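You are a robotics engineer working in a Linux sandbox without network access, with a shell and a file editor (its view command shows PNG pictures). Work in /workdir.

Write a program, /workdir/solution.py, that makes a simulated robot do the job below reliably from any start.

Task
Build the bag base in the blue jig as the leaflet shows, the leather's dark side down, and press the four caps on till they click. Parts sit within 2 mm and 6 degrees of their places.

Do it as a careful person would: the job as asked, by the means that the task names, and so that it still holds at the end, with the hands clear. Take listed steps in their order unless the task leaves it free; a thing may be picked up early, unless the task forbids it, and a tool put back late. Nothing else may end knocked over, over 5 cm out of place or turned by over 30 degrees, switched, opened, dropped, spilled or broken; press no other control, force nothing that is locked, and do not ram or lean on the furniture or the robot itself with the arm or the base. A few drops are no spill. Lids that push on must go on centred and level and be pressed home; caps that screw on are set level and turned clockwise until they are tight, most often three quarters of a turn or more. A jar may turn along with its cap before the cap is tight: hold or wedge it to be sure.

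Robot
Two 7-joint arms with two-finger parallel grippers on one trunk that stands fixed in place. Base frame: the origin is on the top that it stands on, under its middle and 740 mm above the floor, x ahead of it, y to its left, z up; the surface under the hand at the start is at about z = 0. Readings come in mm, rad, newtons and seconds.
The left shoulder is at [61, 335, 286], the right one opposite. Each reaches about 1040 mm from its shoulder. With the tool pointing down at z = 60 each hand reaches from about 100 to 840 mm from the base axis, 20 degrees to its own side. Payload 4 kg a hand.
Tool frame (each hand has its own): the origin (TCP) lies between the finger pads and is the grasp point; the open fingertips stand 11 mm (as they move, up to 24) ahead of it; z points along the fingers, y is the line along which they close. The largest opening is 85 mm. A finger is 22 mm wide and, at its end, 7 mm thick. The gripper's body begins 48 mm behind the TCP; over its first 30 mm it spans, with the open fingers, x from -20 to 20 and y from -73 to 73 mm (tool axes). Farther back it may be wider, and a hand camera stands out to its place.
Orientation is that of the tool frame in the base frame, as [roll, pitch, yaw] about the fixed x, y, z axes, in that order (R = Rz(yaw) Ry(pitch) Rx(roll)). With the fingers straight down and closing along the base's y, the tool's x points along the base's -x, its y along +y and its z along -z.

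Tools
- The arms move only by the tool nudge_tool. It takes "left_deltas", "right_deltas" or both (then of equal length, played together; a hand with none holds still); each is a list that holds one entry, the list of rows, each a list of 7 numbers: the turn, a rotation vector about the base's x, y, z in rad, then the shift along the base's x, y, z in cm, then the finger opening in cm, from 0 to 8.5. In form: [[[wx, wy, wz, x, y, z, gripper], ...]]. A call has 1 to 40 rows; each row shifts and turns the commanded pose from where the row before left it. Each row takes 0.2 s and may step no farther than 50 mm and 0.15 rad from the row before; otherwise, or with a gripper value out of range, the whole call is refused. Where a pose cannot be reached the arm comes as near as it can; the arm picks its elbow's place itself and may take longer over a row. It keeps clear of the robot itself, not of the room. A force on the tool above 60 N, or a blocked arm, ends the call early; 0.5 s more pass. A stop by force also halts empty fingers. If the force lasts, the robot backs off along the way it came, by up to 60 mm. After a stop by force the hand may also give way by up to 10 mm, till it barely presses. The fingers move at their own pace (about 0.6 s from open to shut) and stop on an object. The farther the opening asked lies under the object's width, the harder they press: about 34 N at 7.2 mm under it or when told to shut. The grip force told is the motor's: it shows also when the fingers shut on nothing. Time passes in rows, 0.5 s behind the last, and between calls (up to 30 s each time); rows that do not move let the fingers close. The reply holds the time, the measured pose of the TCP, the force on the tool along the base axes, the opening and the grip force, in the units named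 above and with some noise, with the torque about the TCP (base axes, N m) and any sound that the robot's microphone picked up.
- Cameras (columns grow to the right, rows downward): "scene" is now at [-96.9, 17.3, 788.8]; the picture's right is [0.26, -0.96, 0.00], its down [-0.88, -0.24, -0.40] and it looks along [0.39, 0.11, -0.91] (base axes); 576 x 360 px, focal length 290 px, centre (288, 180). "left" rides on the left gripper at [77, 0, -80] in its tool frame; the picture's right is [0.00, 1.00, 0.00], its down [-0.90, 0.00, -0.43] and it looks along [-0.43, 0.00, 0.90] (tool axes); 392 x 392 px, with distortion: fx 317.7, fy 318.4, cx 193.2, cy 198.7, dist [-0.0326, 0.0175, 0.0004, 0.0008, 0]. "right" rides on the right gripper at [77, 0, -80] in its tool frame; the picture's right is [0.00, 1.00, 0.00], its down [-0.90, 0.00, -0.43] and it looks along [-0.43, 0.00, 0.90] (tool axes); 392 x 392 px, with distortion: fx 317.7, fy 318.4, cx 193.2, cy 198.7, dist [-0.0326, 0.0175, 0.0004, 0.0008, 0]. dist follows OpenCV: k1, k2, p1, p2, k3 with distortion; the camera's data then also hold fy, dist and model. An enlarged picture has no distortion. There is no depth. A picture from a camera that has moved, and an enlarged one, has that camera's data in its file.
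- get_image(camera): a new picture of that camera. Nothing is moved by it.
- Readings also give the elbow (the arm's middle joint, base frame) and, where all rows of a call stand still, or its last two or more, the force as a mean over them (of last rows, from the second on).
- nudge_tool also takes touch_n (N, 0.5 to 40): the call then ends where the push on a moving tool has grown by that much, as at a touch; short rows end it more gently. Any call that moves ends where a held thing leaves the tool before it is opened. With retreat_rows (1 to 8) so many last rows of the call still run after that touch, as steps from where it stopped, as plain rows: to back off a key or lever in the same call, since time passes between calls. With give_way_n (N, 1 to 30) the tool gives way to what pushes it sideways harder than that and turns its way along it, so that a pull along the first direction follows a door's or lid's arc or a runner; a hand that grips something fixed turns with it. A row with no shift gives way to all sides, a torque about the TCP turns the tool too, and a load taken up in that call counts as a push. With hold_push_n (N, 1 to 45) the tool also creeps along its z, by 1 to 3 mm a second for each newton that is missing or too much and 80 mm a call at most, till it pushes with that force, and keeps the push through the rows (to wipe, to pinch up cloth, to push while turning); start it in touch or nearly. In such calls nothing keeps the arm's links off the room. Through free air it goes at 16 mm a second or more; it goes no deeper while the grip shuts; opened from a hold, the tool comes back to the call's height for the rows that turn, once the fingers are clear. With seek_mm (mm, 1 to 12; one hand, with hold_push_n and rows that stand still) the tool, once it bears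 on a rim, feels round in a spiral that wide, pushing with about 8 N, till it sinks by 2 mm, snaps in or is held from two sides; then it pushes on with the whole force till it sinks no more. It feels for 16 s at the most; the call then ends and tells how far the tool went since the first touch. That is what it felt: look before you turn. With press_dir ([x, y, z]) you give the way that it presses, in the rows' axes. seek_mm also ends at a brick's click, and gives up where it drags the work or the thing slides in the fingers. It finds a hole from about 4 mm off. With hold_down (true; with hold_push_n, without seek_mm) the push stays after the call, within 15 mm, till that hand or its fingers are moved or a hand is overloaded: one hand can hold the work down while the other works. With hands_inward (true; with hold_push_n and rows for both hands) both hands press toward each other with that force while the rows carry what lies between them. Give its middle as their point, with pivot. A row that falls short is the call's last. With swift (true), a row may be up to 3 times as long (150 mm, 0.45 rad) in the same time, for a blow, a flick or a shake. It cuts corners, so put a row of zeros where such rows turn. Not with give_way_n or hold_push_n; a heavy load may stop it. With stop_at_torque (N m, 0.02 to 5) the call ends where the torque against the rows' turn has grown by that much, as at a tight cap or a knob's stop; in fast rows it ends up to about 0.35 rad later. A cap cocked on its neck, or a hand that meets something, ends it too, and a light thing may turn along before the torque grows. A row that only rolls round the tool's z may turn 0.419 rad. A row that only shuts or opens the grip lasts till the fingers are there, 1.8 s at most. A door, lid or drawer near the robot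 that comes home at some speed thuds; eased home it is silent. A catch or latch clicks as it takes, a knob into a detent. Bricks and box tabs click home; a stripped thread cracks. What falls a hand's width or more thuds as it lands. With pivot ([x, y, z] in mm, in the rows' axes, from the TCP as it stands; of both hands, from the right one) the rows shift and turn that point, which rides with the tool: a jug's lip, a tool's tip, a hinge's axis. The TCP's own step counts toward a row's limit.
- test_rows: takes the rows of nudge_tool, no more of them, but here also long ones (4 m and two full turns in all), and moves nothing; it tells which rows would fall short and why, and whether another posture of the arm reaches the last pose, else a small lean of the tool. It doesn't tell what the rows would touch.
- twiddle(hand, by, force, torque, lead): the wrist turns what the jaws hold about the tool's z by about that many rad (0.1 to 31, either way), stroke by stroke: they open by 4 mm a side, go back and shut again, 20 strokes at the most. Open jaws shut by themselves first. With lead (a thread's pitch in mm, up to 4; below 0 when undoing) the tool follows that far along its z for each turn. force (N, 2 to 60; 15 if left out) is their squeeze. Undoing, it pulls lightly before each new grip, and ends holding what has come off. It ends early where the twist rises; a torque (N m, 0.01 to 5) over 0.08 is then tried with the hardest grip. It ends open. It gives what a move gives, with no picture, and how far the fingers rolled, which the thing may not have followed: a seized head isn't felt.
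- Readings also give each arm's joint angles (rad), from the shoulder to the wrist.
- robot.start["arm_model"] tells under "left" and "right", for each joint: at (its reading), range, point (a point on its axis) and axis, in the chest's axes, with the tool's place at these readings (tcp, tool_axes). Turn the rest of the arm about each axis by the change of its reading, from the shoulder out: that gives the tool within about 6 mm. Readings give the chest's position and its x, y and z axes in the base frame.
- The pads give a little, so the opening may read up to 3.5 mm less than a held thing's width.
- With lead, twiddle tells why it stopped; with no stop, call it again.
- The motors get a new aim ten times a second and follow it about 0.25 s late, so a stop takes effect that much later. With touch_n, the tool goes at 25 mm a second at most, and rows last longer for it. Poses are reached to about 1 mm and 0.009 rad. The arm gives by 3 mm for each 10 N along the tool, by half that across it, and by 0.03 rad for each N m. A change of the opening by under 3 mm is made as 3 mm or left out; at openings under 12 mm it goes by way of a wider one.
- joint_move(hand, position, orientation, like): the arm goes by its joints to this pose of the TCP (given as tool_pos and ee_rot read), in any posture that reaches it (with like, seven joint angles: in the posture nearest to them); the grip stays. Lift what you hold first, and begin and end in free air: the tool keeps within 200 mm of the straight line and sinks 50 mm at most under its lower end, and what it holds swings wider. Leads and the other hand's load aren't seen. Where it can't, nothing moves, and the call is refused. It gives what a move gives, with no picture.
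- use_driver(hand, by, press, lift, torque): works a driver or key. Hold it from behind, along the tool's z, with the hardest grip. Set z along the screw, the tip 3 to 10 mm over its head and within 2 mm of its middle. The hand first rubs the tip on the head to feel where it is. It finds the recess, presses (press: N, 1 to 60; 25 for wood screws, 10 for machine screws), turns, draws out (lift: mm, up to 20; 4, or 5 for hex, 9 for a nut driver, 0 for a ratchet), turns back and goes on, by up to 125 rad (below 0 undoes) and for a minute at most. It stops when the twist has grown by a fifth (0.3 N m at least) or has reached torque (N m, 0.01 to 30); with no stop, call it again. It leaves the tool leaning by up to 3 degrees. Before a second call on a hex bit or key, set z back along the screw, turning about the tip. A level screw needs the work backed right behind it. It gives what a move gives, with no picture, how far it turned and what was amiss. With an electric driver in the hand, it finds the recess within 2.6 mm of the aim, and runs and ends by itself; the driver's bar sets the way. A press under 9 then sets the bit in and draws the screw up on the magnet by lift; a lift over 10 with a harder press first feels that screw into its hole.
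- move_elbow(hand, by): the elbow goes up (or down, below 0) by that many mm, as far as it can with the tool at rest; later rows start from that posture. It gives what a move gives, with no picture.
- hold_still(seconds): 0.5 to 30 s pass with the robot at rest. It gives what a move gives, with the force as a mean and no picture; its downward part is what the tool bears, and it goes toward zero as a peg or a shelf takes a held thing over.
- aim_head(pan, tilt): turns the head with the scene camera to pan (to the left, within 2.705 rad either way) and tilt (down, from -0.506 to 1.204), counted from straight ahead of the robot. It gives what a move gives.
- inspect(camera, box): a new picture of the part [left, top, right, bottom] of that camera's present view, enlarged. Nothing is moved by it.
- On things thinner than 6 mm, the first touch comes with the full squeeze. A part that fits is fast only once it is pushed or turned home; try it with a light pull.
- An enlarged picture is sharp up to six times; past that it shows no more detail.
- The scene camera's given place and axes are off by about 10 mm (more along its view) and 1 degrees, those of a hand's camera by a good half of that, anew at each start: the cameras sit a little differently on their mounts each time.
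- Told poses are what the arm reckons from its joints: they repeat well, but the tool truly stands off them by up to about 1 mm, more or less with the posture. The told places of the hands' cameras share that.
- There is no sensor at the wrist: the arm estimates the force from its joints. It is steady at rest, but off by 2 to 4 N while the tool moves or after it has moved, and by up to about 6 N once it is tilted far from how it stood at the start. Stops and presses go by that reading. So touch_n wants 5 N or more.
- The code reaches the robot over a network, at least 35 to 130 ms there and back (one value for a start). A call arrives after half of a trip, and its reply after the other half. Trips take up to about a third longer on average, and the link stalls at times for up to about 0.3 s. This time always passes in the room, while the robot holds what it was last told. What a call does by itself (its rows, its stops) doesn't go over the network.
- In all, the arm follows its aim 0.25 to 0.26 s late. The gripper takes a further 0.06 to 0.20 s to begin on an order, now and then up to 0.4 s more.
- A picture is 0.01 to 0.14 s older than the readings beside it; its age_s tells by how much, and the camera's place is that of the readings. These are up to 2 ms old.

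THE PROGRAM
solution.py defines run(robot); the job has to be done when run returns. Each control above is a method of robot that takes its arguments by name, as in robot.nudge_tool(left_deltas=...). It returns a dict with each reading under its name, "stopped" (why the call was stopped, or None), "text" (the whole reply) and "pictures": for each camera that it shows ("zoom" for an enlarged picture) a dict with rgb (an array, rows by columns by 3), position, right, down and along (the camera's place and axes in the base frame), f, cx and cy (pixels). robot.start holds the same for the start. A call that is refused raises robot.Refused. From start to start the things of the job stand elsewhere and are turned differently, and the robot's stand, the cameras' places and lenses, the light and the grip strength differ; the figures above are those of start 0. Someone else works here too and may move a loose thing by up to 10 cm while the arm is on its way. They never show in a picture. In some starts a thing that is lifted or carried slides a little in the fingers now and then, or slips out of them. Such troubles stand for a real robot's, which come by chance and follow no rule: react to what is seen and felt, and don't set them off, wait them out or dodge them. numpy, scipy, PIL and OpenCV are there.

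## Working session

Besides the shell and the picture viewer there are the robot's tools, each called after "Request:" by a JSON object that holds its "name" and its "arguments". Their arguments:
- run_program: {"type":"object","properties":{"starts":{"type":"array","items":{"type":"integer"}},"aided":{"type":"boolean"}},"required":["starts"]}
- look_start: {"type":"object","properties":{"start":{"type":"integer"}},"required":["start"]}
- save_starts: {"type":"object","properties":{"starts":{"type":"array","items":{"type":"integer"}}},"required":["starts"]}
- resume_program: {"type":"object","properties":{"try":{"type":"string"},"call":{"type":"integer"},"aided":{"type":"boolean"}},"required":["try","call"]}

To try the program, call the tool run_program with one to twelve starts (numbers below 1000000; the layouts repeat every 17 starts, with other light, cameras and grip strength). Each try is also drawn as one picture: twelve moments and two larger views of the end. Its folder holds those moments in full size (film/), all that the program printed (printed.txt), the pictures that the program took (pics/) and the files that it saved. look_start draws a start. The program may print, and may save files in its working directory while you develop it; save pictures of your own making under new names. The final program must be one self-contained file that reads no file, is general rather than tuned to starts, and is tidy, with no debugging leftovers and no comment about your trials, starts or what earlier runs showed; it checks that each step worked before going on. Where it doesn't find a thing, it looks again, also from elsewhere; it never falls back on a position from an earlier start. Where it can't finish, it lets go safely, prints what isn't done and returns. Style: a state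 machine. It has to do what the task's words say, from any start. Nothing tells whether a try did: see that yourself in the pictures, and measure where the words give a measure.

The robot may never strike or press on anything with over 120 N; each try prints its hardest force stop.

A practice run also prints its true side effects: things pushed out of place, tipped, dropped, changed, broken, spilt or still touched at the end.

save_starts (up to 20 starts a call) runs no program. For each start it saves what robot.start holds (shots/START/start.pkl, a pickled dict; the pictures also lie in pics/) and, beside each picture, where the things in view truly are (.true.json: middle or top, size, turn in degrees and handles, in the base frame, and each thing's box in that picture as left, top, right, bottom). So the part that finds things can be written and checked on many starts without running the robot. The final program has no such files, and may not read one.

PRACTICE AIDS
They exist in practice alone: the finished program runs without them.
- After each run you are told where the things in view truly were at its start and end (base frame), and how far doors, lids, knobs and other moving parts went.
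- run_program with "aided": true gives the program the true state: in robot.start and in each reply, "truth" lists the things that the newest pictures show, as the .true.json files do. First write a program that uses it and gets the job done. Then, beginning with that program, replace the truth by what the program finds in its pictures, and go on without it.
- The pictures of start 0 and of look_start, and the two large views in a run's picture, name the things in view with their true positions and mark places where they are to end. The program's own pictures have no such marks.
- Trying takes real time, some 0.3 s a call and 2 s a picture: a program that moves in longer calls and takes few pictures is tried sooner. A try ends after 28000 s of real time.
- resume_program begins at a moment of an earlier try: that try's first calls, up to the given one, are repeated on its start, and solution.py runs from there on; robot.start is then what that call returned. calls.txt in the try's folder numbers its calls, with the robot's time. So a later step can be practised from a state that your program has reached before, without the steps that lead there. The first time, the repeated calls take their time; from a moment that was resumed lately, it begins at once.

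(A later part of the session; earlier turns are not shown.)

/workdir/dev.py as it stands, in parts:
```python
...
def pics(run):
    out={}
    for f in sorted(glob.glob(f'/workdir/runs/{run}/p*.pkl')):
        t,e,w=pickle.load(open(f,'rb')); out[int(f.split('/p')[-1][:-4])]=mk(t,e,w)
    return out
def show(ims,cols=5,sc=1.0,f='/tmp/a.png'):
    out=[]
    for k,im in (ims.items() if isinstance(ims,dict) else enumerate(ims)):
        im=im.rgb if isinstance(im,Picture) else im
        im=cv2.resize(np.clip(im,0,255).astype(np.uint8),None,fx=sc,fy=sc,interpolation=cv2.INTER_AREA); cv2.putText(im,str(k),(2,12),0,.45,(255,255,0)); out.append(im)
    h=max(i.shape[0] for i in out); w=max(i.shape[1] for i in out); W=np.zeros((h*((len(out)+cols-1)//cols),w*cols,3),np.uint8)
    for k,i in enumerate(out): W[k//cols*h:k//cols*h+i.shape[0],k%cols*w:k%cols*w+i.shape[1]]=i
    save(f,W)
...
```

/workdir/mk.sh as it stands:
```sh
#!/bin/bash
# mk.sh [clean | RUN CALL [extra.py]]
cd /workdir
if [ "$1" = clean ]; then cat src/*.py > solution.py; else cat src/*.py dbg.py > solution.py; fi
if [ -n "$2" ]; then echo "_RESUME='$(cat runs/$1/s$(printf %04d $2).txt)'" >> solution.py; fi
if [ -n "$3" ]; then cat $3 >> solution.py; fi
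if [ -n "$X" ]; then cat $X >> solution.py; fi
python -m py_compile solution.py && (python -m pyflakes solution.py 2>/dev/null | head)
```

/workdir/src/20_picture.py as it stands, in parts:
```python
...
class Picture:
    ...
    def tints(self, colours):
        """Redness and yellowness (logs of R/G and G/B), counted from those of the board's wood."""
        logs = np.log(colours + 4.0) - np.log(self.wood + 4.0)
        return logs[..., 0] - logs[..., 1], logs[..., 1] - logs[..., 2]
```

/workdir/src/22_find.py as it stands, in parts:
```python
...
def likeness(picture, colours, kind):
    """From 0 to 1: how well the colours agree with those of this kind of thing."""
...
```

```bash
cd /workdir; sed -n 1,340p src/40_build.py
```

```text
# ---------------------------------------------------------------- the job

OPENINGS = {"foot": 14.0, "cap": 24.0, "panel": 68.0}  # on the way down to a part, and to let it go
WIDTHS = {"foot": 2 * PIN_RADIUS, "cap": 2 * CAP_RADIUS, "panel": PANEL_SIZE[1]}
SQUEEZES = {"foot": 0.0, "cap": 0.0, "panel": 50.0}
UNDERSIDES = {"foot": HEAD_HEIGHT, "cap": CAP_HEIGHT, **PANELS}  # below the origin of a part's frame
AIM_SHIFTS = ((0, 0), (0, 0), (1.2, 0), (-1.2, 0), (0, 1.2), (0, -1.2))  # for the first try and after each miss
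UPRIGHT = 0.2  # a foot or cap that is tilted more is first stood up


def shape_of(kind):
    return "panel" if kind in PANELS else kind


@dataclass
class Held:
    kind: str
    frame: Frame  # the part in the hand
    misses: int = 0
    setbacks: int = 0

    @property
    def lean(self):
        """The hand's lean at which the part is upright."""
        return float(np.arctan2(self.frame.R[0, 2], -self.frame.R[2, 2]))

    def carried_to(self, point, yaw):
        """The hand's pose, at this yaw, that brings the part upright to this point."""
        return hand_pose(Frame.level(point, yaw).times(self.frame.inverse()), yaw)


class Builder:
    """The state machine. Each state is a method that gives the next one, or raises a Setback."""

    def __init__(self, robot):
        self.robot = robot
        self.arms = [Arm(robot, "left"), Arm(robot, "right")]
        self.arm = self.arms[0]  # the one at work
        self.scene = Camera(robot, "scene")
        self.jig = None  # the middle of its top, x along it
        self.sightings = {}  # kind: rough frames of the loose ones, likeliest first
        self.in_vain = []  # (kind, point) of the sightings where no part was found
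        self.homes = {}  # kind of panel: its place on the rack
        self.stands = []  # boxes round the rails and the pegs
        self.bare = []  # points of the board where nothing lies
        self.feet = [False] * 4
        self.layers = 0
        self.caps = [False] * 4
        self.held = None
        self.setbacks = 0
        self.stuck = 0  # setbacks since a part was last fitted
        self.chance = np.random.default_rng(0)

    def run(self):
        state, steps = self.survey, 0
        while state is not None:
            steps += 1
            try:
                state = state() if steps < MOST_STEPS else self.give_up()
            except (Setback, self.robot.Refused, ValueError, cv2.error) as setback:
                print(f"Setback: {setback}")
                self.setbacks += 1
                self.stuck += 1
                hopeful = self.setbacks < MOST_SETBACKS and self.stuck < MOST_SETBACKS_A_PART
                state = self.recover if hopeful else self.give_up

    @property
    def wanted(self):
        """The kind of part that the leaflet asks for next."""
        if not all(self.feet):
            return "foot"
        return list(PANELS)[self.layers] if self.layers < len(PANELS) else "cap"

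    @property
    def fitting(self):
        """The state that fits the held part."""
        return {"foot": self.fit_foot, "panel": self.fit_panel, "cap": self.fit_cap}[shape_of(self.held.kind)]

    # -- what is known of the table

    def places(self, z):
        """The four pockets' axes, at this height."""
        return Frame.level(at_height(self.jig.p, z), self.jig.yaw).outer(PATTERN)

    def take_jig(self, frame):
        """Note the jig's new place, keeping its pockets' numbers."""
        self.jig = Frame.level(at_height(frame.p, JIG_TOP), self.jig.yaw + wrap(frame.yaw - self.jig.yaw, np.pi))

    def loose_panels(self):
        return [panel for kind in list(PANELS)[self.layers:] for panel in self.sightings.get(kind, [])]

    def boxes(self, but_near=None):
        """What the hand has to keep clear of."""
        boxes = [(Frame.level(at_height(foot.p, 33.0)), 9.0) for foot in self.sightings["foot"]]
        boxes += [(Frame.level(pin), 4.0) for pin, filled in zip(self.places(PIN_TOP + 3), self.feet) if filled]
        boxes += [(panel, PANEL_SIZE / 2) for panel in self.loose_panels()] + self.stands
        boxes += [(self.jig.moved([0, 0, -4, 0, 0, 0]), JIG_SIZE / 2), (self.jig, JIG_SIZE / 2 - 9)]
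        if self.layers:
            boxes.append((self.jig.moved([0, 0, STACK_TOPS[self.layers] - JIG_TOP, 0, 0, 0]), PANEL_SIZE / 2))
        return [box for box in boxes if but_near is None or level_distance(box[0].p, but_near) > 14]

    def ranked(self, kind, spots):
        """Frames at the spots (score, point), one for each; those that were looked at in vain come later."""
        def promise(spot):
            return spot[0] * 0.75 ** sum(was == kind and level_distance(spot[1], point) < 12 for was, point in self.in_vain)

        frames = []
        for _, point in sorted(spots, key=promise, reverse=True):
            if all(level_distance(point, other.p) > 12 for other in frames):
                frames.append(Frame.level(point))
        return frames

    def note_loose_parts(self, views, half):
        """From views (picture, its middle) of the table, note where the parts lie that are not on the jig."""
        pictures = [picture for picture, _ in views]
        for kind in list(PANELS)[self.layers:]:
            panel = find_slab(pictures, kind, (*WORK_MIDDLE, 24.0), WORK_HALF)
            self.sightings[kind] = [panel] if panel else []
        covered = [(self.jig, JIG_SIZE / 2 - 5)]
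        posts = [(0.0, 0.0), *(arm.shoulder for arm in self.arms)]
        for kind, slabs in (("foot", covered), ("cap", covered + [(p, PANEL_SIZE / 2 + 14) for p in self.loose_panels()])):
            spots = [spot for picture, middle in views for spot in find_small(picture, kind, middle, half)]
            self.sightings[kind] = self.ranked(kind, [
                (score, point) for score, point in spots
                if clearance(point[None], slabs) > 0 and np.all(np.abs(point[:2] - WORK_MIDDLE) < WORK_HALF)
                and all(level_distance(point, post) > POST_RADIUS for post in posts)])

    # -- choosing poses

    def use(self, arm):
        for other in self.arms:
            if other is not arm:
                other.park()
        self.arm = arm
        arm.come_out()

    def strain(self, arm, path):
        """How ill a path suits an arm. Setbacks add chance, so that another way gets tried."""
        comfort = min(arm.comfort(target) for target in path)
        twist = max(abs(target[3] - arm.bearing(target) - arm.side * np.pi) for target in path)
        return (max(0.0, 15 - comfort) / 10 + 10 * max(0.0, twist - 2.7) + 0.1 * abs(path[0][3] - arm.aim[3])
                + 1.0 * (arm is not self.arm) + self.chance.uniform(0, np.clip(self.stuck - 1, 0, 4)))

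    def choose(self, options):
        """Takes the cheapest of the options (cost, arm, path) that is in reach; gives its path."""
        ranked = sorted(options, key=lambda option: option[0] + self.strain(*option[1:]))
        for batch in (ranked[:15], ranked[15:90]):
            for arm in dict.fromkeys(option[1] for option in batch):
                self.use(arm)
                for _, _, path in [option for option in batch if option[1] is arm]:
                    if arm.reaches(*arm.route(path[0]), *path[1:]):
                        return path
        raise Setback("no way to reach it")

    def jig_yaws(self, across):
        """The two yaws of the hand with its camera along the jig or across it, each with a cost."""
        usual = 0.0 if across else self.arm.side * np.pi / 2
        nearest = usual + wrap(self.jig.yaw + across * np.pi / 2 - usual, np.pi)
        return [(cost, self.arm.wound(self.jig.p, nearest + turn)) for cost, turn in ((0.0, 0.0), (5.0, np.pi))]

    def small_grasps(self, arm, kind, part):
        """Ways (cost, pose) to take a foot by its pin, or a cap by its sides."""
        slant, all_round = np.sin(part.tilt), np.arange(12) * np.pi / 6
        if part.tilt < UPRIGHT:
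            leans = (0.0, 0.2, -0.2, 0.4, -0.4) if kind == "foot" else (0.0, 0.2, -0.2)
            ways = [(12 * lean ** 2, yaw, lean, 0.0) for yaw in all_round for lean in leans]
        elif slant < UPRIGHT:
            ways = [(0.0, yaw, -0.3, 0.0) for yaw in all_round]
        else:
            along = np.arctan2(-part.R[1, 2], -part.R[0, 2])
            ways = [(5 * abs(turn) + 3 * abs(lean + 0.05), along + turn, lean, turn)
                    for turn in (0.0, 0.2, -0.2, 0.4, -0.4) for lean in (0.0, -0.2, 0.2)]
        points, boxes = hand_points(OPENINGS[kind]), self.boxes(but_near=part.p)
        grasps = []
        for cost, yaw, lean, turn in ways:
            if kind == "foot":
                tips = part.outer([0, 0, 3.0 + 9.5 * slant + 9 * abs(turn)]) - UP * 5 * slant ** 2
            else:
                tips = part.outer([0, 0, -CAP_HEIGHT / 2])
                tips[2] -= (CAP_RADIUS - 2.5) * slant + (CAP_HEIGHT / 2 - 2.0) * abs(np.cos(part.tilt))
            grasp = pose(tips + UP * 8 * abs(lean), arm.wound(tips, yaw), lean)
            grasps.append((cost + max(0.0, 6 - clearance(hand_frame(grasp).outer(points), boxes)), grasp))
        return grasps

    def panel_grasps(self, arm, kind, part):
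        """Ways (cost, pose) to take a panel across its width."""
        points, boxes = hand_points(OPENINGS["panel"]), self.boxes()
        ways = []
        for offset, turn, lean in product((0.0, 28.0, -28.0, 73.0, -73.0), (0.0, np.pi), (0.0, 0.2, -0.2)):
            tips = part.outer([offset, 0, -PANELS[kind] - 2.5 - finger_rise(WIDTHS["panel"])])
            hand = Frame(tips, part.R @ Rotation.from_euler("ZY", [turn, lean]).as_matrix() @ DOWN)
            grasp = hand_pose(hand, arm.wound(tips, part.yaw + turn))
            cost = abs(offset) / 50 + 5 * abs(lean) + 0.3 * abs(grasp[3] - arm.side * np.pi / 2)
            ways.append((cost + 0.3 * max(0.0, -clearance(hand.outer(points), boxes)), grasp))
        return ways

    def landings(self):
        """Ways (cost, pose) to put the held part down: a panel on the rack, others upright on the bare board."""
        arm, held = self.arm, self.held
        if held.kind in PANELS:
            home = self.homes[held.kind]
            return [(0.0, held.carried_to(home.p, arm.wound(home.p, home.yaw + turn))) for turn in (0.0, np.pi)]
        lean = np.clip(held.lean, -0.4, 1.05)
        points, boxes = hand_points(OPENINGS["cap"]), self.boxes()
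        ways = []
        for spot, yaw in product(self.bare, np.arange(4) * np.pi / 2):
            down = pose(np.zeros(3), arm.wound(spot, yaw), lean)
            down[:3] = spot + UP * UNDERSIDES[held.kind] - hand_frame(down).outer(held.frame.p)
            room = min(clearance(hand_frame(raised(down, 6)).outer(points), boxes), clearance(spot[None], boxes) - 20)
            wrist = wrist_of(down)
            folded = max(0.0, 380 - np.linalg.norm(wrist - arm.shoulder))
            if wrist[0] < WORK_MIDDLE[0] + 80:
                ways.append((max(0.0, 15 - room) + (level_distance(spot, self.jig.p) + 2 * folded) / 100, down))
        return ways

    # -- steps that the states share

    def grips(self, kind):
        return -2.5 < self.arm.opening - WIDTHS[shape_of(kind)] < 1.5

    @property
    def part(self):
        """The held part's frame."""
        return self.arm.frame.times(self.held.frame)

    def look_from_above(self, point, half):
        """A picture of this point on the jig from straight above it, and the yaw to work there with."""
        arm, lean = self.arm, self.held.lean if self.held else 0.0
        options = []
        for (cost, across), turn in product(self.jig_yaws(True), (0.0, 0.4, -0.4)):
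            view = pose(np.zeros(3), across + turn, max(lean, 0.0))
            view[:3] = at_height(point - hand_frame(view).outer(arm.lens_place.p) - 8 * heading(view[3]), TRAVEL_HEIGHT)
            options.append((cost + 5 * abs(turn), arm, [view, pose(point + UP * 5, view[3], lean)]))
        view, _ = self.choose(options)
        arm.travel(view)
        return arm.look(around(point, half)), view[3]

    def hover(self, mouth, yaw, height):
        """The pose with the held part's underside this high over the point where it is to go in."""
        shift = np.array([*AIM_SHIFTS[self.held.misses], height + UNDERSIDES[self.held.kind]])
        return self.held.carried_to(mouth + shift, yaw)

    def insert(self, mouth, yaw, height, depth):
        """Lower the held part from this height over the mouth till it touches. Gives how deep it then is."""
        self.arm.settle(self.hover(mouth, yaw, height))
        if not self.arm.lower(self.arm.aim[2] - height - depth - 6, step=1.5):
            raise Setback(f"nothing was felt under the {self.held.kind}")
        return mouth[2] - self.part.p[2] + UNDERSIDES[self.held.kind]

    def missed(self):
        """The state after the held part did not go in."""
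        print(f"The {self.held.kind} did not go in.")
        self.arm.rise(TRAVEL_HEIGHT, step=8.0)
        self.held.misses += 1
        if self.held.misses < len(AIM_SHIFTS):
            return self.fitting
        raise Setback(f"the {self.held.kind} keeps missing its place")

    def let_go(self, gap):
        self.arm.move(raised(self.arm.aim, 0.5))
        self.arm.grip(gap)
        self.held = None
        self.arm.rise(TRAVEL_HEIGHT, step=12.0)

    # -- states: looking

    def survey(self):
        """Park both arms and look over the table with the scene camera."""
        for arm in self.arms[::-1]:
            arm.park()
        self.robot.aim_head(pan=0.0, tilt=1.2)
        told = told_camera(self.robot.get_image(camera="scene")["pictures"]["scene"])
        tiles = [np.array([x, y, 14.0]) for x in (130.0, 390.0) for y in (-370.0, -30.0, 310.0)]
        pictures = [self.scene.picture(told, around(tile, [150, 190, 0])) for tile in tiles]
        jig = find_slab(pictures, "jig", (*WORK_MIDDLE, 24.0), WORK_HALF)
        if jig is None:
            raise Setback("the jig is not in sight")
        if self.jig is None:
            self.jig = jig
            self.scene.wood = learn_wood(pictures, jig)
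            for picture in pictures:
                picture.wood = self.scene.wood
        self.take_jig(jig)
        self.note_loose_parts(list(zip(pictures, tiles)), (170.0, 230.0))
        if not any(arm.calibrated for arm in self.arms):
            self.stands = [(panel.moved([along, 0, -3, 0, 0, 0]), (6.0, 44.0))
                           for panel in self.loose_panels() for along in (RAIL_OFFSET, -RAIL_OFFSET)]
            self.stands += [(Frame.level(at_height(cap.p, 24.0)), 9.0) for cap in self.sightings["cap"][:4]]
        wood, points = likeness_plan(pictures, "board", (*WORK_MIDDLE, BOARD_TOP), WORK_HALF, 0.5)
        room = cv2.distanceTransform(np.uint8(cv2.blur(wood, (3, 3)) > 0.4), cv2.DIST_L2, 3) * 2
        self.bare = list(points[::10, ::10][room[::10, ::10] > 35])
        return self.inspect if all(arm.calibrated for arm in self.arms) else self.calibrate

    def calibrate(self):
        """Find how a hand's camera truly sits, from the empty pockets, and feel the jig's height."""
        arm = next(arm for arm in self.arms[::-1] if not arm.calibrated)
        self.use(arm)
        arm.camera.wood = self.scene.wood
        along = self.jig_yaws(False)[0][1]
        arm.gap = 85.0
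        arm.travel(arm.view(self.jig.p, along, 270.0))
        jig, seen_before = find_slab([arm.look()], "jig", at_height(self.jig.p, 24.0), 180.0), self.jig
        if jig is None or level_distance(jig.p, seen_before.p) > 40:
            raise Setback("the jig is not where it was seen")
        self.take_jig(jig)
        arm.gap = 0.0
        arm.travel(pose(self.jig.p + UP * 8, along))
        if not arm.lower(JIG_TOP - 7, step=1.0) or abs(arm.pose[2] - JIG_TOP) > 3:
            raise Setback("the jig's top is not where it should be")
        arm.table += arm.pose[2] - JIG_TOP
        arm.aim = arm.pose
        arm.rise(JIG_TOP + 15)
        arm.gap = 85.0
        sights, error = [], np.zeros(6)
        for turn, shift in ((0.0, 50.0), (0.0, -50.0), (1.0, 0.0), (-np.pi / 2, -50.0), (-np.pi / 2, 50.0), (-0.8, 0.0)):
            view = arm.view(self.jig.outer([0, shift, 0]), along + arm.side * turn, 195.0)
            if not arm.reaches(*arm.route(view)):
                continue
            arm.travel(view)
            picture = arm.look(self.jig.outer(PATTERN * [1.35, 2.7, 1]))
            picture.camera = picture.told.moved(error)
            for k, place in enumerate(self.places(JIG_TOP)):
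                pocket, support = locate_circle(picture, place, POCKET, 13)
                if support > 0.6:
                    sights.append((picture, k, picture.project(pocket.p)))
            if len(sights) < 3:
                raise Setback("the pockets are not seen")
            error, self.jig, scatter = calibrate_camera(sights, self.jig, error)
        if len(sights) < 14 or scatter > 0.8:
            raise Setback("the views of the pockets do not agree")
        arm.camera.error = error
        arm.camera.wood = learn_wood([arm.look()], self.jig)
        arm.calibrated = True
        if all(arm.calibrated for arm in self.arms):
            return self.inspect
        self.correct_scene(self.jig.p - seen_before.p)
        return self.calibrate

    def correct_scene(self, shift):
        """Bring the scene camera, and what it has shown, in line with the hands."""
```

```bash
cd /workdir; sed -n 340,700p src/40_build.py; cat dbg.py; cat dev.py; cat lv.sh
```

```text
        """Bring the scene camera, and what it has shown, in line with the hands."""
        told = told_camera(self.robot.get_image(camera="scene")["pictures"]["scene"])
        self.scene.error = np.append(shift @ told.R, np.zeros(3))
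        for frame in [*sum(self.sightings.values(), []), *(top for top, _ in self.stands)]:
            frame.p = frame.p + shift
        self.bare = [point + shift for point in self.bare]

    def sweep(self):
        """Look over the table from nearer, with the hands' cameras."""
        views = []
        for y, x in product((400.0, 200.0, 0.0, -200.0, -400.0), (130.0, 340.0)):
            tile = np.array([x, y, 14.0])
            ways = [(arm, arm.view(tile, yaw, 300.0)) for arm in self.arms for yaw in np.arange(4) * np.pi / 2]
            with suppress(Setback):
                view, = self.choose([(0.0, arm, [view]) for arm, view in ways if view[0] < 350])
                self.arm.gap = 85.0
                self.arm.travel(view)
                views.append((self.arm.look(), tile))
        if views:
            self.note_loose_parts(views, 135.0)
        return self.seek

    def inspect(self):
        """Look at the jig from close by and note what is properly in it, and what strays on it."""
        arm = self.arm
        view, = self.choose([(cost + 3 * abs(turn), arm, [arm.view(self.jig.p + 15 * heading(yaw), yaw + turn, 200.0)])
                             for cost, yaw in self.jig_yaws(True) for turn in (0.0, 0.4, -0.4)])
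        arm.gap = 85.0
        arm.travel(view)
        picture = arm.look(self.jig.outer(PATTERN * [1.8, 4, 1]))
        jig = find_slab([picture], "jig", at_height(self.jig.p, 24.0), 150.0)
        if jig is None or level_distance(jig.p, self.jig.p) > 20:
            raise Setback("the jig is not where it was seen")
        self.take_jig(jig)

        def share(kind, point, half):
            return likeness(picture, picture.plan(Frame.level(point, self.jig.yaw), half, 1)[0], kind).mean()

        if not any(self.caps):
            self.check_panels(picture, [share(kind, self.jig.p + UP * 8, (50, 15)) for kind in ("jig", *PANELS)])
        if self.layers == 0:
            self.feet = [filled and share("foot", head, 5) > 0.4 and locate(picture, Frame.level(head), HEAD, 5)[1] > 0.5
                         for filled, head in zip(self.feet, self.places(HEAD_TOP))]
        if self.wanted == "cap":
            for k, crown in enumerate(self.places(CAP_HOME)):
                if share("lining", crown, 4) > 0.3:
                    self.caps[k] = False
                elif not self.caps[k] and self.stuck % 3 != 2:
                    return partial(self.press, k)
            if all(self.caps):
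                return self.finish
        if self.wanted not in PANELS:
            self.note_strays(picture)
        return self.seek if self.sightings[self.wanted] and self.stuck % 4 != 3 else self.sweep

    def check_panels(self, picture, shares):
        """Count the panels that lie flat over the pins; the colours' shares tell which is uppermost."""
        self.layers = top = int(np.argmax(shares))
        if top == 0:
            return
        flat = Frame.level(at_height(self.jig.p, STACK_TOPS[top]), self.jig.yaw)
        panel, _ = locate(picture, flat, PANEL, 7, "xyw")
        panel, support = fit([picture], panel, PANEL, "xyzvw")
        if all(self.feet) and support > 0.5 and np.all(np.abs(panel.outer(PATTERN) - flat.outer(PATTERN)) < (5, 5, 3)):
            self.take_jig(panel)
        else:
            self.layers = top - 1
            kind = list(PANELS)[top - 1]
            self.sightings[kind] = [find_slab([picture], kind, flat.p + UP * 5, 150.0) or flat]

    def note_strays(self, picture):
        """Add the wanted feet or caps that lie loose on the jig to the sightings."""
        kind, z = self.wanted, STACK_TOPS[self.layers] + 3
        fitted = [place for place, filled in zip(self.places(z), self.feet) if filled]
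        spots = [(score, point) for score, point in find_small(picture, kind, at_height(self.jig.p, z), 130.0)
                 if np.all(np.abs(self.jig.inner(point)[:2]) < JIG_SIZE / 2 - (3, 10))
                 and all(level_distance(point, place) > 11 for place in fitted)]
        strays = self.ranked(kind, [spot for spot in spots if spot[0] > 0.6])
        others = self.sightings[kind]
        self.sightings[kind] = others + strays if self.stuck % 3 == 2 else strays + others

    # -- states: fetching

    def seek(self):
        """Look closely at the next part."""
        kind = self.wanted
        if not self.sightings[kind]:
            raise Setback(f"no {kind} is in sight")
        rough = self.sightings[kind].pop(0)
        self.in_vain.append((kind, rough.p))
        part = self.measure_panel(kind, rough) if kind in PANELS else self.measure_small(kind, rough)
        self.in_vain.pop()
        if kind == "cap" and np.linalg.norm((self.places(CAP_HOME) - part.p) / (3, 3, 2), axis=1).min() < 1:
            raise Setback("that cap is on its pin already")
        return partial(self.grasp, kind, part)

    def measure_small(self, kind, rough):
        options = []
        for arm in self.arms:
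            arm.gap = 40.0
            for cost, grasp in self.small_grasps(arm, kind, rough):
                steps = ((0.0, 60 * min(1 + grasp[4], 1) * heading(grasp[3])),
                         *((0.5, 55 * heading(grasp[3] + side)) for side in (1.5, -1.5)))
                options += [(cost + more, arm, [pose(rough.p + UP * 80 + step, *grasp[3:]),
                                                pose(rough.p + UP * 48, *grasp[3:]), grasp]) for more, step in steps]
        first, second, _ = self.choose(options)
        arm = self.arm
        arm.travel(first)
        pictures = [arm.look(around(rough.p, 32))]
        spots = find_small(pictures[0], kind, rough.p, 60.0)
        if not spots:
            raise Setback(f"the {kind} is not where it was seen")
        near = max(spots, key=lambda spot: spot[0] - level_distance(spot[1], rough.p) / 30)[1]
        arm.travel(pose(near + UP * 48, *second[3:]))
        pictures.append(arm.look(around(near, 24)))
        part = measure_foot(pictures, near) if kind == "foot" else measure_cap(pictures, near)
        if part is None:
            raise Setback(f"the {kind} could not be measured")
        return part

    def measure_panel(self, kind, rough):
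        options = []
        for arm in self.arms:
            arm.gap = 85.0
            for (cost, grasp), shift in product(self.panel_grasps(arm, kind, rough), (0.0, 35.0)):
                options.append((cost + shift / 100, arm, [arm.view(rough.p + [shift, 0, 0], grasp[3], 215.0), grasp]))
        view, _ = self.choose(options)
        self.arm.travel(view)
        picture = self.arm.look()
        slab = find_slab([picture], kind, rough.p, 150.0)
        if slab is None:
            raise Setback(f"the {kind} is not where it was seen")
        part, _ = fit([picture], slab, PANEL, "xyzw", widths=(5.0, 2.5, 1.5))
        part, support = fit([picture], part, PANEL, "xyzuvw")
        if support < 0.5:
            raise Setback(f"the {kind} could not be measured")
        self.homes.setdefault(kind, part)
        return Frame.level(part.p, part.yaw) if part.tilt < 0.03 else part

    def grasp(self, kind, part):
        """Take the measured part and lift it."""
        shape = shape_of(kind)
        ways = self.panel_grasps if kind in PANELS else self.small_grasps
        height = 17.0 if kind == "foot" else 10.0
        self.arm.gap = OPENINGS[shape]
        above, grasp = self.choose([(cost + 4 * (arm is not self.arm), arm, [raised(grasp, height), grasp])
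                                    for arm in self.arms for cost, grasp in ways(arm, kind, part)])
        arm = self.arm
        arm.gap = OPENINGS[shape]
        arm.travel(above)
        arm.settle(above, 0.5)
        if arm.lower(arm.aim[2] - height):
            if arm.pose[2] > grasp[2] + 2.5:
                raise Setback(f"the fingers met something beside the {kind}")
            arm.move(raised(arm.aim, 0.8))
        arm.grip(SQUEEZES[shape])
        if not self.grips(kind):
            raise Setback(f"the fingers missed the {kind}")
        self.held = Held(kind, arm.frame.inverse().times(part))
        self.held.frame = Frame(self.held.frame.p * [1, 0, 1], DOWN @ Rotation.from_euler("y", -self.held.lean).as_matrix())
        arm.move(raised(arm.aim, 12.0), step=6.0)
        return self.set_down if part.tilt > UPRIGHT and kind not in PANELS else self.fitting

    def set_down(self):
        """Put the held part down, to be taken anew."""
        arm, kind = self.arm, self.held.kind
        start, above, down = self.choose([
            (cost, arm, [pose(at_height(down, TRAVEL_HEIGHT), down[3]), raised(down, 50), down])
            for cost, down in self.landings()])
        arm.travel(start)
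        arm.travel(above)
        arm.move(raised(down, 16))
        if not arm.lower(down[2] - 14, step=1.5):
            raise Setback(f"nothing was felt under the {kind}")
        self.sightings[kind].insert(0, Frame.level(at_height(self.part.p, 24.0 if kind in PANELS else 14.0), down[3]))
        self.let_go(max(OPENINGS[shape_of(kind)], 28.0))
        arm.travel(start)
        return self.inspect if kind in PANELS else self.seek

    # -- states: fitting

    def fit_foot(self):
        """Stand the held foot in the next empty pocket."""
        arm, k = self.arm, self.feet.index(False)
        place = self.places(JIG_TOP)[k]
        picture, yaw = self.look_from_above(place, 20)
        pocket, support = locate_circle(picture, place, POCKET, 10)
        if support < 0.6:
            raise Setback("the pocket is not where it was seen")
        arm.travel(self.hover(pocket.p, yaw, 9))
        short = JIG_TOP - POCKET_FLOOR - self.insert(pocket.p, yaw, 6, JIG_TOP - POCKET_FLOOR)
        if short > 1.5 and not arm.feel_way_in():
            return self.missed()
        self.let_go(OPENINGS["foot"])
        self.feet[k], self.stuck = True, 0
        return self.inspect

    def fit_panel(self):
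        """Lay the held panel over the four pins."""
        arm, held, top = self.arm, self.held, STACK_TOPS[self.layers]
        ends = self.places(top).reshape(2, 2, 3).mean(axis=1)
        aside = self.jig.R[:, 1] * 86 * np.sign(self.jig.R[0, 1] * (WORK_MIDDLE[0] - self.jig.p[0]))
        *views, work = self.choose([
            (cost, arm, [*(pose(end + aside + UP * 80, yaw, held.lean) for end in ends),
                         held.carried_to(at_height(self.jig.p, PIN_TOP), yaw)]) for cost, yaw in self.jig_yaws(False)])
        pictures = []
        for end, view in zip(ends, views):
            arm.travel(view)
            pictures.append(arm.look(around(end, 36)))
        if self.layers == 0:
            found = [locate(pictures[k // 2], Frame.level(place), HEAD, 7) for k, place in enumerate(self.places(top))]
            heads = np.array([head.p for head, _ in found])
            stack = pattern_frame(heads)
            support = min(support for _, support in found) * (np.abs(stack.outer(PATTERN) - heads).max() < 1.5)
        else:
            stack, _ = match(pictures[0], Frame.level(at_height(self.jig.p, top), self.jig.yaw), PANEL, 7)
            stack, support = fit(pictures, stack, PANEL, "xyw", widths=(2.5, 1.2, 0.6))
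        if support < 0.5:
            raise Setback("the pins are not where they were seen")
        self.take_jig(stack)
        mouth, yaw = at_height(stack.p, PIN_TOP), work[3] + wrap(stack.yaw - work[3], np.pi)
        arm.travel(self.hover(mouth, yaw, 16))
        panel, support = fit([arm.look()], self.part, PANEL, "xzv", widths=(3.0, 1.5, 0.7, 0.6))
        if support < 0.4:
            raise Setback("the panel is not in the hand as it was taken")
        held.frame = arm.frame.inverse().times(panel)
        if self.insert(mouth, yaw, 3, PIN_TOP - top) < 3.5:
            return self.missed()
        self.let_go(OPENINGS["panel"])
        self.stuck = 0
        return self.inspect

    def fit_cap(self):
        """Set the held cap on the next bare pin and press it."""
        arm, k = self.arm, self.caps.index(False)
        place = self.places(PIN_TOP)[k]
        picture, yaw = self.look_from_above(place, 10)
        tip, support = locate(picture, Frame.level(place), PIN_TIP, 6)
        if support < 0.6:
            raise Setback("the pin is not where it was seen")
        arm.travel(self.hover(tip.p, yaw, 10))
        picture = arm.look(around(self.part.p, 14))
        cap, support = max((fit([picture], self.part.moved([0, 0, slide, 0, 0, 0]), CROWN, "z") for slide in (0, -2, -4)),
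                           key=lambda found: found[1])
        if support < 0.45:
            raise Setback("the cap is not in the hand as it was taken")
        self.held.frame = arm.frame.inverse().times(cap)
        if self.insert(tip.p, yaw, 3, PIN_TOP - STACK_TOPS[-1]) < 1.8:
            return self.missed()
        arm.clicked = False
        arm.push(25.0)
        self.let_go(OPENINGS["cap"])
        self.caps[k], self.stuck = arm.clicked, 0
        return self.inspect

    def press(self, k):
        """Press the cap that sits on this pin home with the closed fingertips."""
        arm, place = self.arm, self.places(CAP_HOME)[k]
        picture, yaw = self.look_from_above(place, 16)
        crown, support = locate_circle(picture, place, CROWN, 8)
        if support > 0.5 and level_distance(crown.p, place) < 4:
            arm.gap, arm.clicked = 0.0, False
            arm.travel(pose(crown.p + UP * 12, yaw))
            if arm.lower(CAP_HOME - 3, step=1.5) and arm.pose[2] < CAP_HOME + CAP_DOME + 3.5:
                arm.push(32.0)
            home = abs(arm.pose[2] - CAP_HOME - CAP_DOME) < 1
            arm.rise(TRAVEL_HEIGHT)
            self.caps[k] = home or arm.clicked
        if self.caps[k]:
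            return self.inspect
        self.sightings["cap"].insert(0, Frame.level(at_height(crown.p, PIN_TOP)))
        return self.seek

    # -- states: after a setback, and the end

    def recover(self):
        """Get clear, and choose how to go on."""
        arm = self.arm
        arm.rest()
        if self.held and not self.grips(self.held.kind):
            self.held = None
        if not arm.parked:
            if not self.held and arm.gap < arm.opening + 2:
                arm.grip(min(arm.opening + 10, 85.0))
            with suppress(Setback):
                arm.rise(TRAVEL_HEIGHT, step=8.0)
        if not self.held:
            return self.survey
        self.held.setbacks += 1
        troubled = self.held.setbacks > 2 or self.held.misses >= len(AIM_SHIFTS) or abs(self.held.lean) > 0.6
        return self.set_down if troubled else self.find_jig

    def find_jig(self):
        """With a part in the hand, look for the jig again from higher up."""
        arm, pictures = self.arm, []
        for x in (WORK_MIDDLE[0] + 40, WORK_MIDDLE[0] - 80):
            arm.travel(arm.view(np.array([x, self.jig.p[1], JIG_TOP]), arm.side * np.pi / 2, 300.0))
            pictures.append(arm.look())
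        jig = find_slab(pictures, "jig", at_height(self.jig.p, 24.0), 250.0)
        if jig is None:
            raise Setback("the jig is not in sight")
        self.take_jig(jig)
        return self.fitting

    def finish(self):
        for arm in self.arms:
            arm.park()
        print("The bag base is built, and its four caps are pressed home.")

    def give_up(self):
        """Put down what is held, get clear, and tell what is not done."""
        def lay_down():
            self.arm.lower(-5.0)
            self.let_go(85.0)

        for step in (self.set_down, lay_down):
            if self.held:
                with suppress(Setback, self.robot.Refused):
                    step()
        for arm in self.arms:
            with suppress(Setback, self.robot.Refused):
                arm.park()
        print(f"Not done: {4 - sum(self.feet)} feet, {len(PANELS) - self.layers} panels "
              f"and {4 - sum(self.caps)} caps are still to be fitted.")


def run(robot):
    Builder(robot).run()


# ---- debugging
import time as _time, traceback as _tb
np.set_printoptions(precision=2,suppress=True,linewidth=220)
_log=open('log.txt','w'); _N=[0,None]
def _P(*a): print(f'[{_N[0]}]',*a,file=_log,flush=True)
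def _s(x):
    if isinstance(x,Frame): return f'F({x.p} yaw {np.degrees(x.yaw):.2f} tilt {np.degrees(x.tilt):.1f})'
    if isinstance(x,float): return f'{x:.2f}'
    if isinstance(x,(tuple,list)): return '('+', '.join(_s(v) for v in x[:6])+')'
    if isinstance(x,(Picture,Outline,Arm,Builder)): return ''
    return str(x)
_depth=[0]
def _wrapf(name):
    f=globals()[name]
    def g(*a,**k):
        _depth[0]+=1
        try: r=f(*a,**k)
        finally: _depth[0]-=1
        if _depth[0]==0 or name in('fit_brass','match_in_space'): _P('   ',name,*[v for v in a if isinstance(v,str)],'->',_s(r))
        return r
    globals()[name]=g
for _n in ('fit','locate','locate_circle','find_slab','fit_brass','match_in_space','measure_foot','measure_cap','pattern_frame','calibrate_camera'): _wrapf(_n)
def _wrapm(cls,name,after):
    f=getattr(cls,name)
    def g(self,*a,**k):
        n=_N[0]; r=f(self,*a,**k); _P('  ',name,*after(self,a,r,_N[0]-n)); return r
    g.__name__=name; setattr(cls,name,g)
_wrapm(Arm,'lower',lambda s,a,r,n:(_s(a[0]),r,s.pose,s.reading('wrist_force'),s.opening))
_wrapm(Arm,'settle',lambda s,a,r,n:(n,a[0],(s.pose-a[0])*[1,1,1,1000,1000,1000]))
_wrapm(Arm,'grip',lambda s,a,r,n:(a,s.opening,s.reading('gripper_force')))
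_wrapm(Builder,'insert',lambda s,a,r,n:(a[0],_s(r),s.held.frame.p,'part',s.part.p))
_wrapm(Builder,'choose',lambda s,a,r,n:(n,s.arm.name,r[-1]))
import pickle as _pk
_move=Arm.move
def _mv(self,*path,**k):
    try: return _move(self,*path,**k)
    except Setback as e:
        if 'short' in str(e): _P('   SHORT',path[-1],self.pose-path[-1],[l for l in self.reply['text'].split('\n') if 'short' in l or 'reach' in l])
        raise
Arm.move=_mv
_fw=Arm.feel_way_in
def _f(self):
    r=_fw(self); _P('   feel',r,self.pose,[l[:300] for l in self.reply['text'].split('\n') if 'seek' in l or 'felt' in l or 'sank' in l]); return r
Arm.feel_way_in=_f
def _enc(x,seen):
    if isinstance(x,(Frame,Arm,Camera,Held,Builder)):
        if id(x) in seen: return ('@ref',id(x))
        seen.add(id(x)); return ('@'+type(x).__name__,id(x),{k:_enc(v,seen) for k,v in x.__dict__.items() if k not in('robot','reply')})
    if isinstance(x,dict): return {k:_enc(v,seen) for k,v in x.items() if k!='rgb'} | ({'rgb':np.zeros(np.shape(x['rgb']),np.uint8)} if 'rgb' in x else {})
    if isinstance(x,(list,tuple)): return type(x)(_enc(v,seen) for v in x)
    return x
def _dec(x,robot,seen):
    if isinstance(x,tuple) and x and isinstance(x[0],str) and x[0].startswith('@'):
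        if x[0]=='@ref': return seen[x[1]]
        o=seen[x[1]]=object.__new__(globals()[x[0][1:]]); o.__dict__.update({k:_dec(v,robot,seen) for k,v in x[2].items()})
        if x[0] in('@Arm','@Camera','@Builder'): o.robot=robot
        if x[0]=='@Builder' and 'in_vain' not in o.__dict__: o.in_vain=[]
        if x[0]=='@Arm': o.reply=robot.start
        return o
    if isinstance(x,dict): return {k:_dec(v,robot,seen) for k,v in x.items()}
    if isinstance(x,(list,tuple)): return type(x)(_dec(v,robot,seen) for v in x)
    return x
import zlib as _z, base64 as _b
_RESUME=None
_pic=Camera.picture
def _picture(self,told,points=None):
    p=_pic(self,told,points); reply=_N[1]
    _pk.dump(((p.rgb.astype(np.uint8),told.p,told.R,p.focal,p.middle),self.error,self.wood),open(f'p{_N[0]:04d}.pkl','wb'))
    if self.name!='scene' and _N[0]<0:
        t=told_camera(reply['pictures']['zoom']); _P('      told-hand',t.p-told.p,1000*Rotation.from_matrix(t.R@told.R.T).as_rotvec())
    return p
Camera.picture=_picture
def _state(name):
    f=getattr(Builder,name)
    def g(self,*a):
        _P('==',name,self.arm.name,self.arm.reply['t'],sum(self.feet),self.layers,sum(self.caps),_s(self.held.frame) if self.held else '')
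        if _N[0]>60: open(f's{_N[0]:04d}.txt','w').write(_b.b64encode(_z.compress(_pk.dumps((_N[0],name,_enc((self,a),set()))))).decode())
        try: r=f(self,*a)
        except Exception as e:
            _P('!!',type(e).__name__,e)
            if not isinstance(e,Setback): _P(_tb.format_exc())
            raise
        if name=='survey': _P({k:[f.p[:2].round().tolist() for f in v[:6]] for k,v in self.sightings.items()},len(self.bare))
        return r
    g.__name__=name; setattr(Builder,name,g)
for _n in [n for n in 'find_jig survey calibrate inspect seek grasp fit_foot fit_panel fit_cap press set_down recover finish sweep give_up flatten'.split() if hasattr(Builder,n)]: _state(_n)
class _Robot:
    def __init__(s,r): s._r=r; s.start=r.start; s.Refused=r.Refused; s.truth={}
    def __getattr__(s,n):
        def g(**k):
            _N[0]+=1; r=_N[1]=getattr(s._r,n)(**k)
            if r.get('stopped') and 'as much as was asked' not in r['stopped']: _P('   STOP',r['stopped'])
            if 'left_elbow' in r:
                with open('elbow.txt','a') as f: print(_N[0],*r['left_elbow'],*r['right_elbow'],*r['left_tool_pos'],*r['right_tool_pos'],*r['left_joint angles'],*r['right_joint angles'],file=f)
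            for l in r['text'].split('\n'):
                if any(w in l.lower() for w in('sound','click','thud','heard')): _P('   HEARD',l[:200], [x for x in r if x not in s.start])
            T=[(t['name'].split()[-1] if 'panel' not in t['name'] else t['name'].split()[1],*t['centre'],t['yaw'],t['tilt']) for t in r.get('truth',[]) if any(w in t['name'] for w in('foot','cap','panel','jig'))]
            new=[t for t in T if t not in s.truth]
            if new and r.get('pictures'): _P('      truth',' '.join('%s(%g,%g,%g y%g t%g)'%t for t in new)); s.truth.update({t:1 for t in new})
            return r
        return g
_run=run
MOST_SETBACKS=20; MOST_SETBACKS_A_PART=8
def _go(b,state):
    b.survey,keep=(lambda: (b.__dict__.pop('survey'),state())[1]),None
    b.run()
def _first(b,state): return state
def run(robot):
    robot=_Robot(robot)
    if not _RESUME: return _run(robot)
    _N[0],name,x=_pk.loads(_z.decompress(_b.b64decode(_RESUME)))
    b,a=_dec(x,robot,{})
    for arm in b.arms: arm.rest()
    b.stuck=b.setbacks=0
    _go(b,_first(b,partial(getattr(b,name),*a)))

import glob, json, pickle, numpy as np, cv2
from PIL import Image
np.set_printoptions(precision=2,suppress=True,linewidth=200)
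exec(''.join(open(f).read() for f in sorted(glob.glob('/workdir/src/[0-3]*.py'))))
def mk(t,error=np.zeros(6),wood=np.ones(3)):
    rgb,p,R,f,m=t
    return Picture(dict(rgb=rgb,f=f[0],fy=f[1],cx=m[0]+.5,cy=m[1]+.5),Frame(p,R),error,wood)
def load(f,error=np.zeros(6),wood=np.ones(3)):
    d=json.load(open(f.replace('.png','.json'))); d['rgb']=np.array(Image.open(f).convert('RGB')); return Picture(d,told_camera(d),error,wood)
def save(f,im): Image.fromarray(np.clip(im,0,255).astype(np.uint8)).save(f)

def pics(run):
    out={}
    for f in sorted(glob.glob(f'/workdir/runs/{run}/p*.pkl')):
        t,e,w=pickle.load(open(f,'rb')); out[int(f.split('/p')[-1][:-4])]=mk(t,e,w)
    return out
def show(ims,cols=5,sc=1.0,f='/tmp/a.png'):
    out=[]
    for k,im in (ims.items() if isinstance(ims,dict) else enumerate(ims)):
        im=im.rgb if isinstance(im,Picture) else im
        im=cv2.resize(np.clip(im,0,255).astype(np.uint8),None,fx=sc,fy=sc,interpolation=cv2.INTER_AREA); cv2.putText(im,str(k),(2,12),0,.45,(255,255,0)); out.append(im)
    h=max(i.shape[0] for i in out); w=max(i.shape[1] for i in out); W=np.zeros((h*((len(out)+cols-1)//cols),w*cols,3),np.uint8)
    for k,i in enumerate(out): W[k//cols*h:k//cols*h+i.shape[0],k%cols*w:k%cols*w+i.shape[1]]=i
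    save(f,W)
def draw(pic,frame,outline,col=(255,0,0),im=None):
    im=np.ascontiguousarray(np.clip(pic.rgb,0,255).astype(np.uint8)) if im is None else im
    for x,y in pic.project(frame.outer(outline.points)): cv2.circle(im,(int(round(x)),int(round(y))),1,col,-1)
    return im
#!/bin/bash
# lv.sh run from_call to_call
awk -v a=$2 -v b=${3:-99999} '{n=substr($1,2)+0} n>=a&&n<=b' runs/$1/log.txt | grep -v "choose\|fit_brass\|match_in\|pattern_frame\|find_slab" | sed 's/np\.//g;s/False_\?/F/g;s/True_\?/T/g;s/  */ /g;s/ yaw 0.00 tilt 0.0//;s/\[[TF], [TF], [TF], [TF]\]//g' | cut -c1-${W:-150}
```

```bash
cd /workdir; ./mk.sh; ls runs | tail -15; grep '!!' runs/028_start11/log.txt; W=200 ./lv.sh 028_start11 115 135;  python -c "
from dev import *
P=pics('028_start11')
ks=[k for k in P if 120<=k<=128 or 259<=k<=267 or 313<=k<=321]
print(ks)
show({k:P[k] for k in ks},cols=4,sc=0.8)"
```

```text
025_start2
026_start2
027_start2
028_start1
028_start10
028_start11
028_start12
028_start13
028_start14
028_start15
028_start3
028_start4
028_start5
028_start6
028_start7
[102] !! Setback the left arm was stopped: stopped in row 7 (left hand): the held thing left the tool; the commanded pose is now the measured one
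[127] !! Setback the foot could not be measured
[161] !! Setback the left arm was stopped: stopped in row 14 (left hand): the held thing left the tool; the commanded pose is now the measured one
[240] !! Setback the right arm was stopped: stopped in row 19 (right hand): the held thing left the tool; the commanded pose is now the measured one
[266] !! Setback the foot could not be measured
[320] !! Setback the foot could not be measured
[585] !! Setback the right arm was stopped: stopped in row 12 (right hand): the arm was blocked (upper arm on something outside); the commanded pose is now the measured one
[115] {'leather': [[352.0, 222.0]], 'stiffener': [[176.0, 224.0]], 'lining': [[264.0, 224.0]], 'foot': [[301.0, -65.0], [178.0, -197.0], [143.0, -80.0], [103.0, -89.0]], 'cap': [[290.0, -291.0], [290.
[115] == inspect left 121.1 0 0 0 
[120] == seek left 133.4 0 0 0 
[127] measure_foot -> None
[127] !! Setback the foot could not be measured
[127] == recover left 139.9 0 0 0 
[129] grip (50.0,) 49.9 0.2
[130] == survey left 143.2 0 0 0 
[120, 124, 127, 259, 263, 266, 313, 317, 320]
```

View /tmp/a.png

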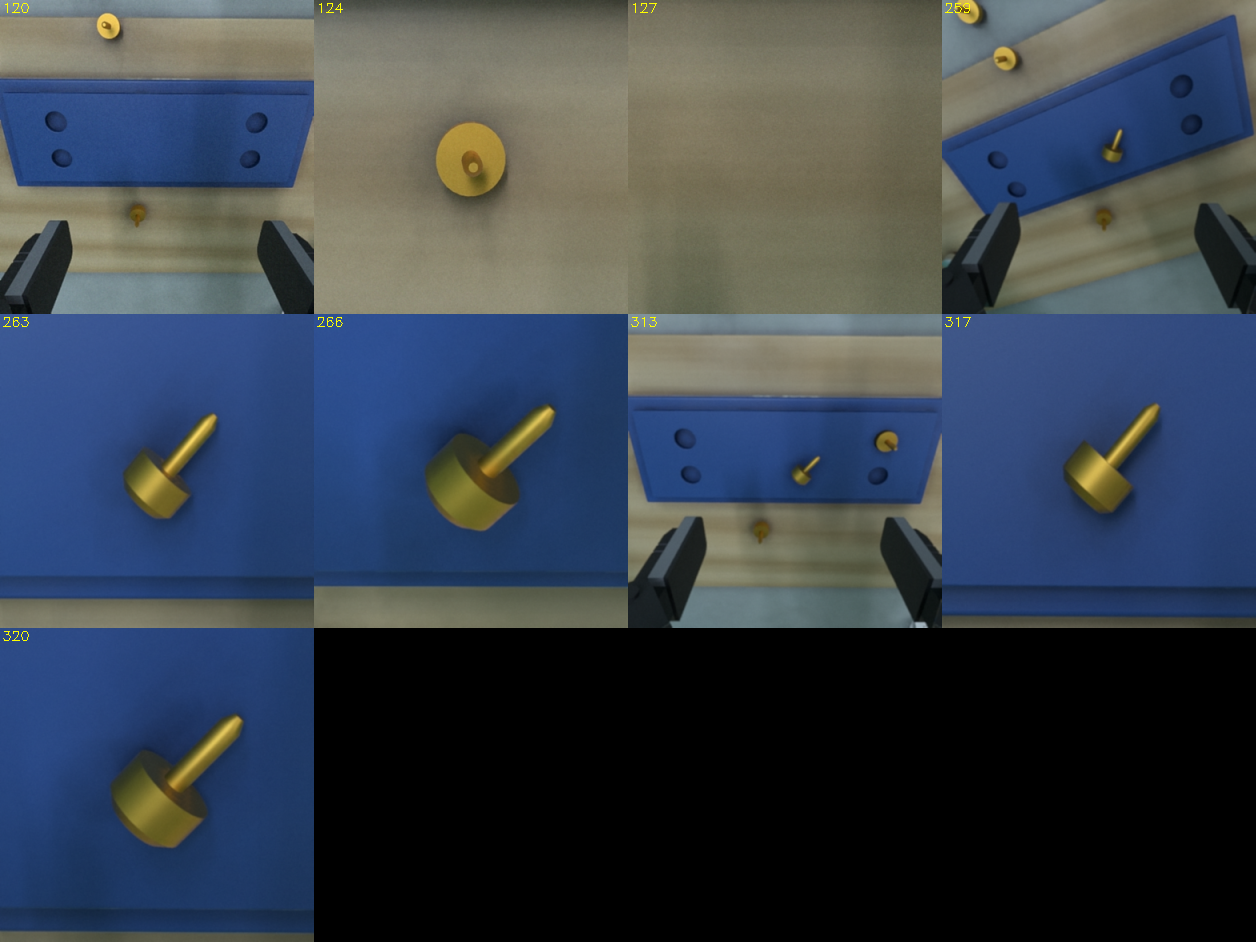

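```bash
cd /workdir; grep -a "fit_brass\|measure_foot\|truth" runs/028_start11/log.txt | awk '{n=substr($1,2)+0} n>=240&&n<=400' | cut -c1-220; python -c "
from dev import *
P=pics('028_start11')
ims={}
for k in (263,266,317,320):
    p=P[k]; r,y=p.tints(cv2.GaussianBlur(p.rgb,(0,0),1)); print(p.wood)
    ims[k]=np.dstack([likeness(p,cv2.GaussianBlur(p.rgb,(0,0),1),'foot')*255,np.clip(y*128+128,0,255),np.clip(r*128+128,0,255)])
show(ims,cols=4,sc=0.8)"
```

```text
[248]       truth foot(225,-30,36 y-131 t90)
[266]     fit_brass -> (F([228.24 -32.36  35.04] yaw -44.68 tilt 102.1), 0.48)
[266]     measure_foot -> None
[291]     fit_brass -> (F([141.4  -80.83  17.85] yaw -80.75 tilt 2.1), 0.95)
[291]     measure_foot -> F([141.26 -80.71  18.  ] yaw 0.00 tilt 0.0)
[313]       truth foot(205,28,35 y106 t0)
[320]     fit_brass -> (F([227.27 -32.52  36.5 ] yaw -43.37 tilt 95.8), 0.58)
[320]     measure_foot -> None
[345]     fit_brass -> (F([227.78 -32.35  34.17] yaw -43.18 tilt 95.1), 0.64)
[345]     measure_foot -> F([227.78 -32.35  34.17] yaw -43.18 tilt 95.1)
[381]       truth foot(318,-15,21 y-56 t0)
[384]     fit_brass -> (F([317.59 -15.72  17.9 ] yaw 77.97 tilt 2.1), 1.00)
[384]     measure_foot -> F([317.6  -15.83  18.  ] yaw 0.00 tilt 0.0)
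[124.06 120.19  98.01]
[124.06 120.19  98.01]
[124.06 120.19  98.01]
[124.06 120.19  98.01]
```

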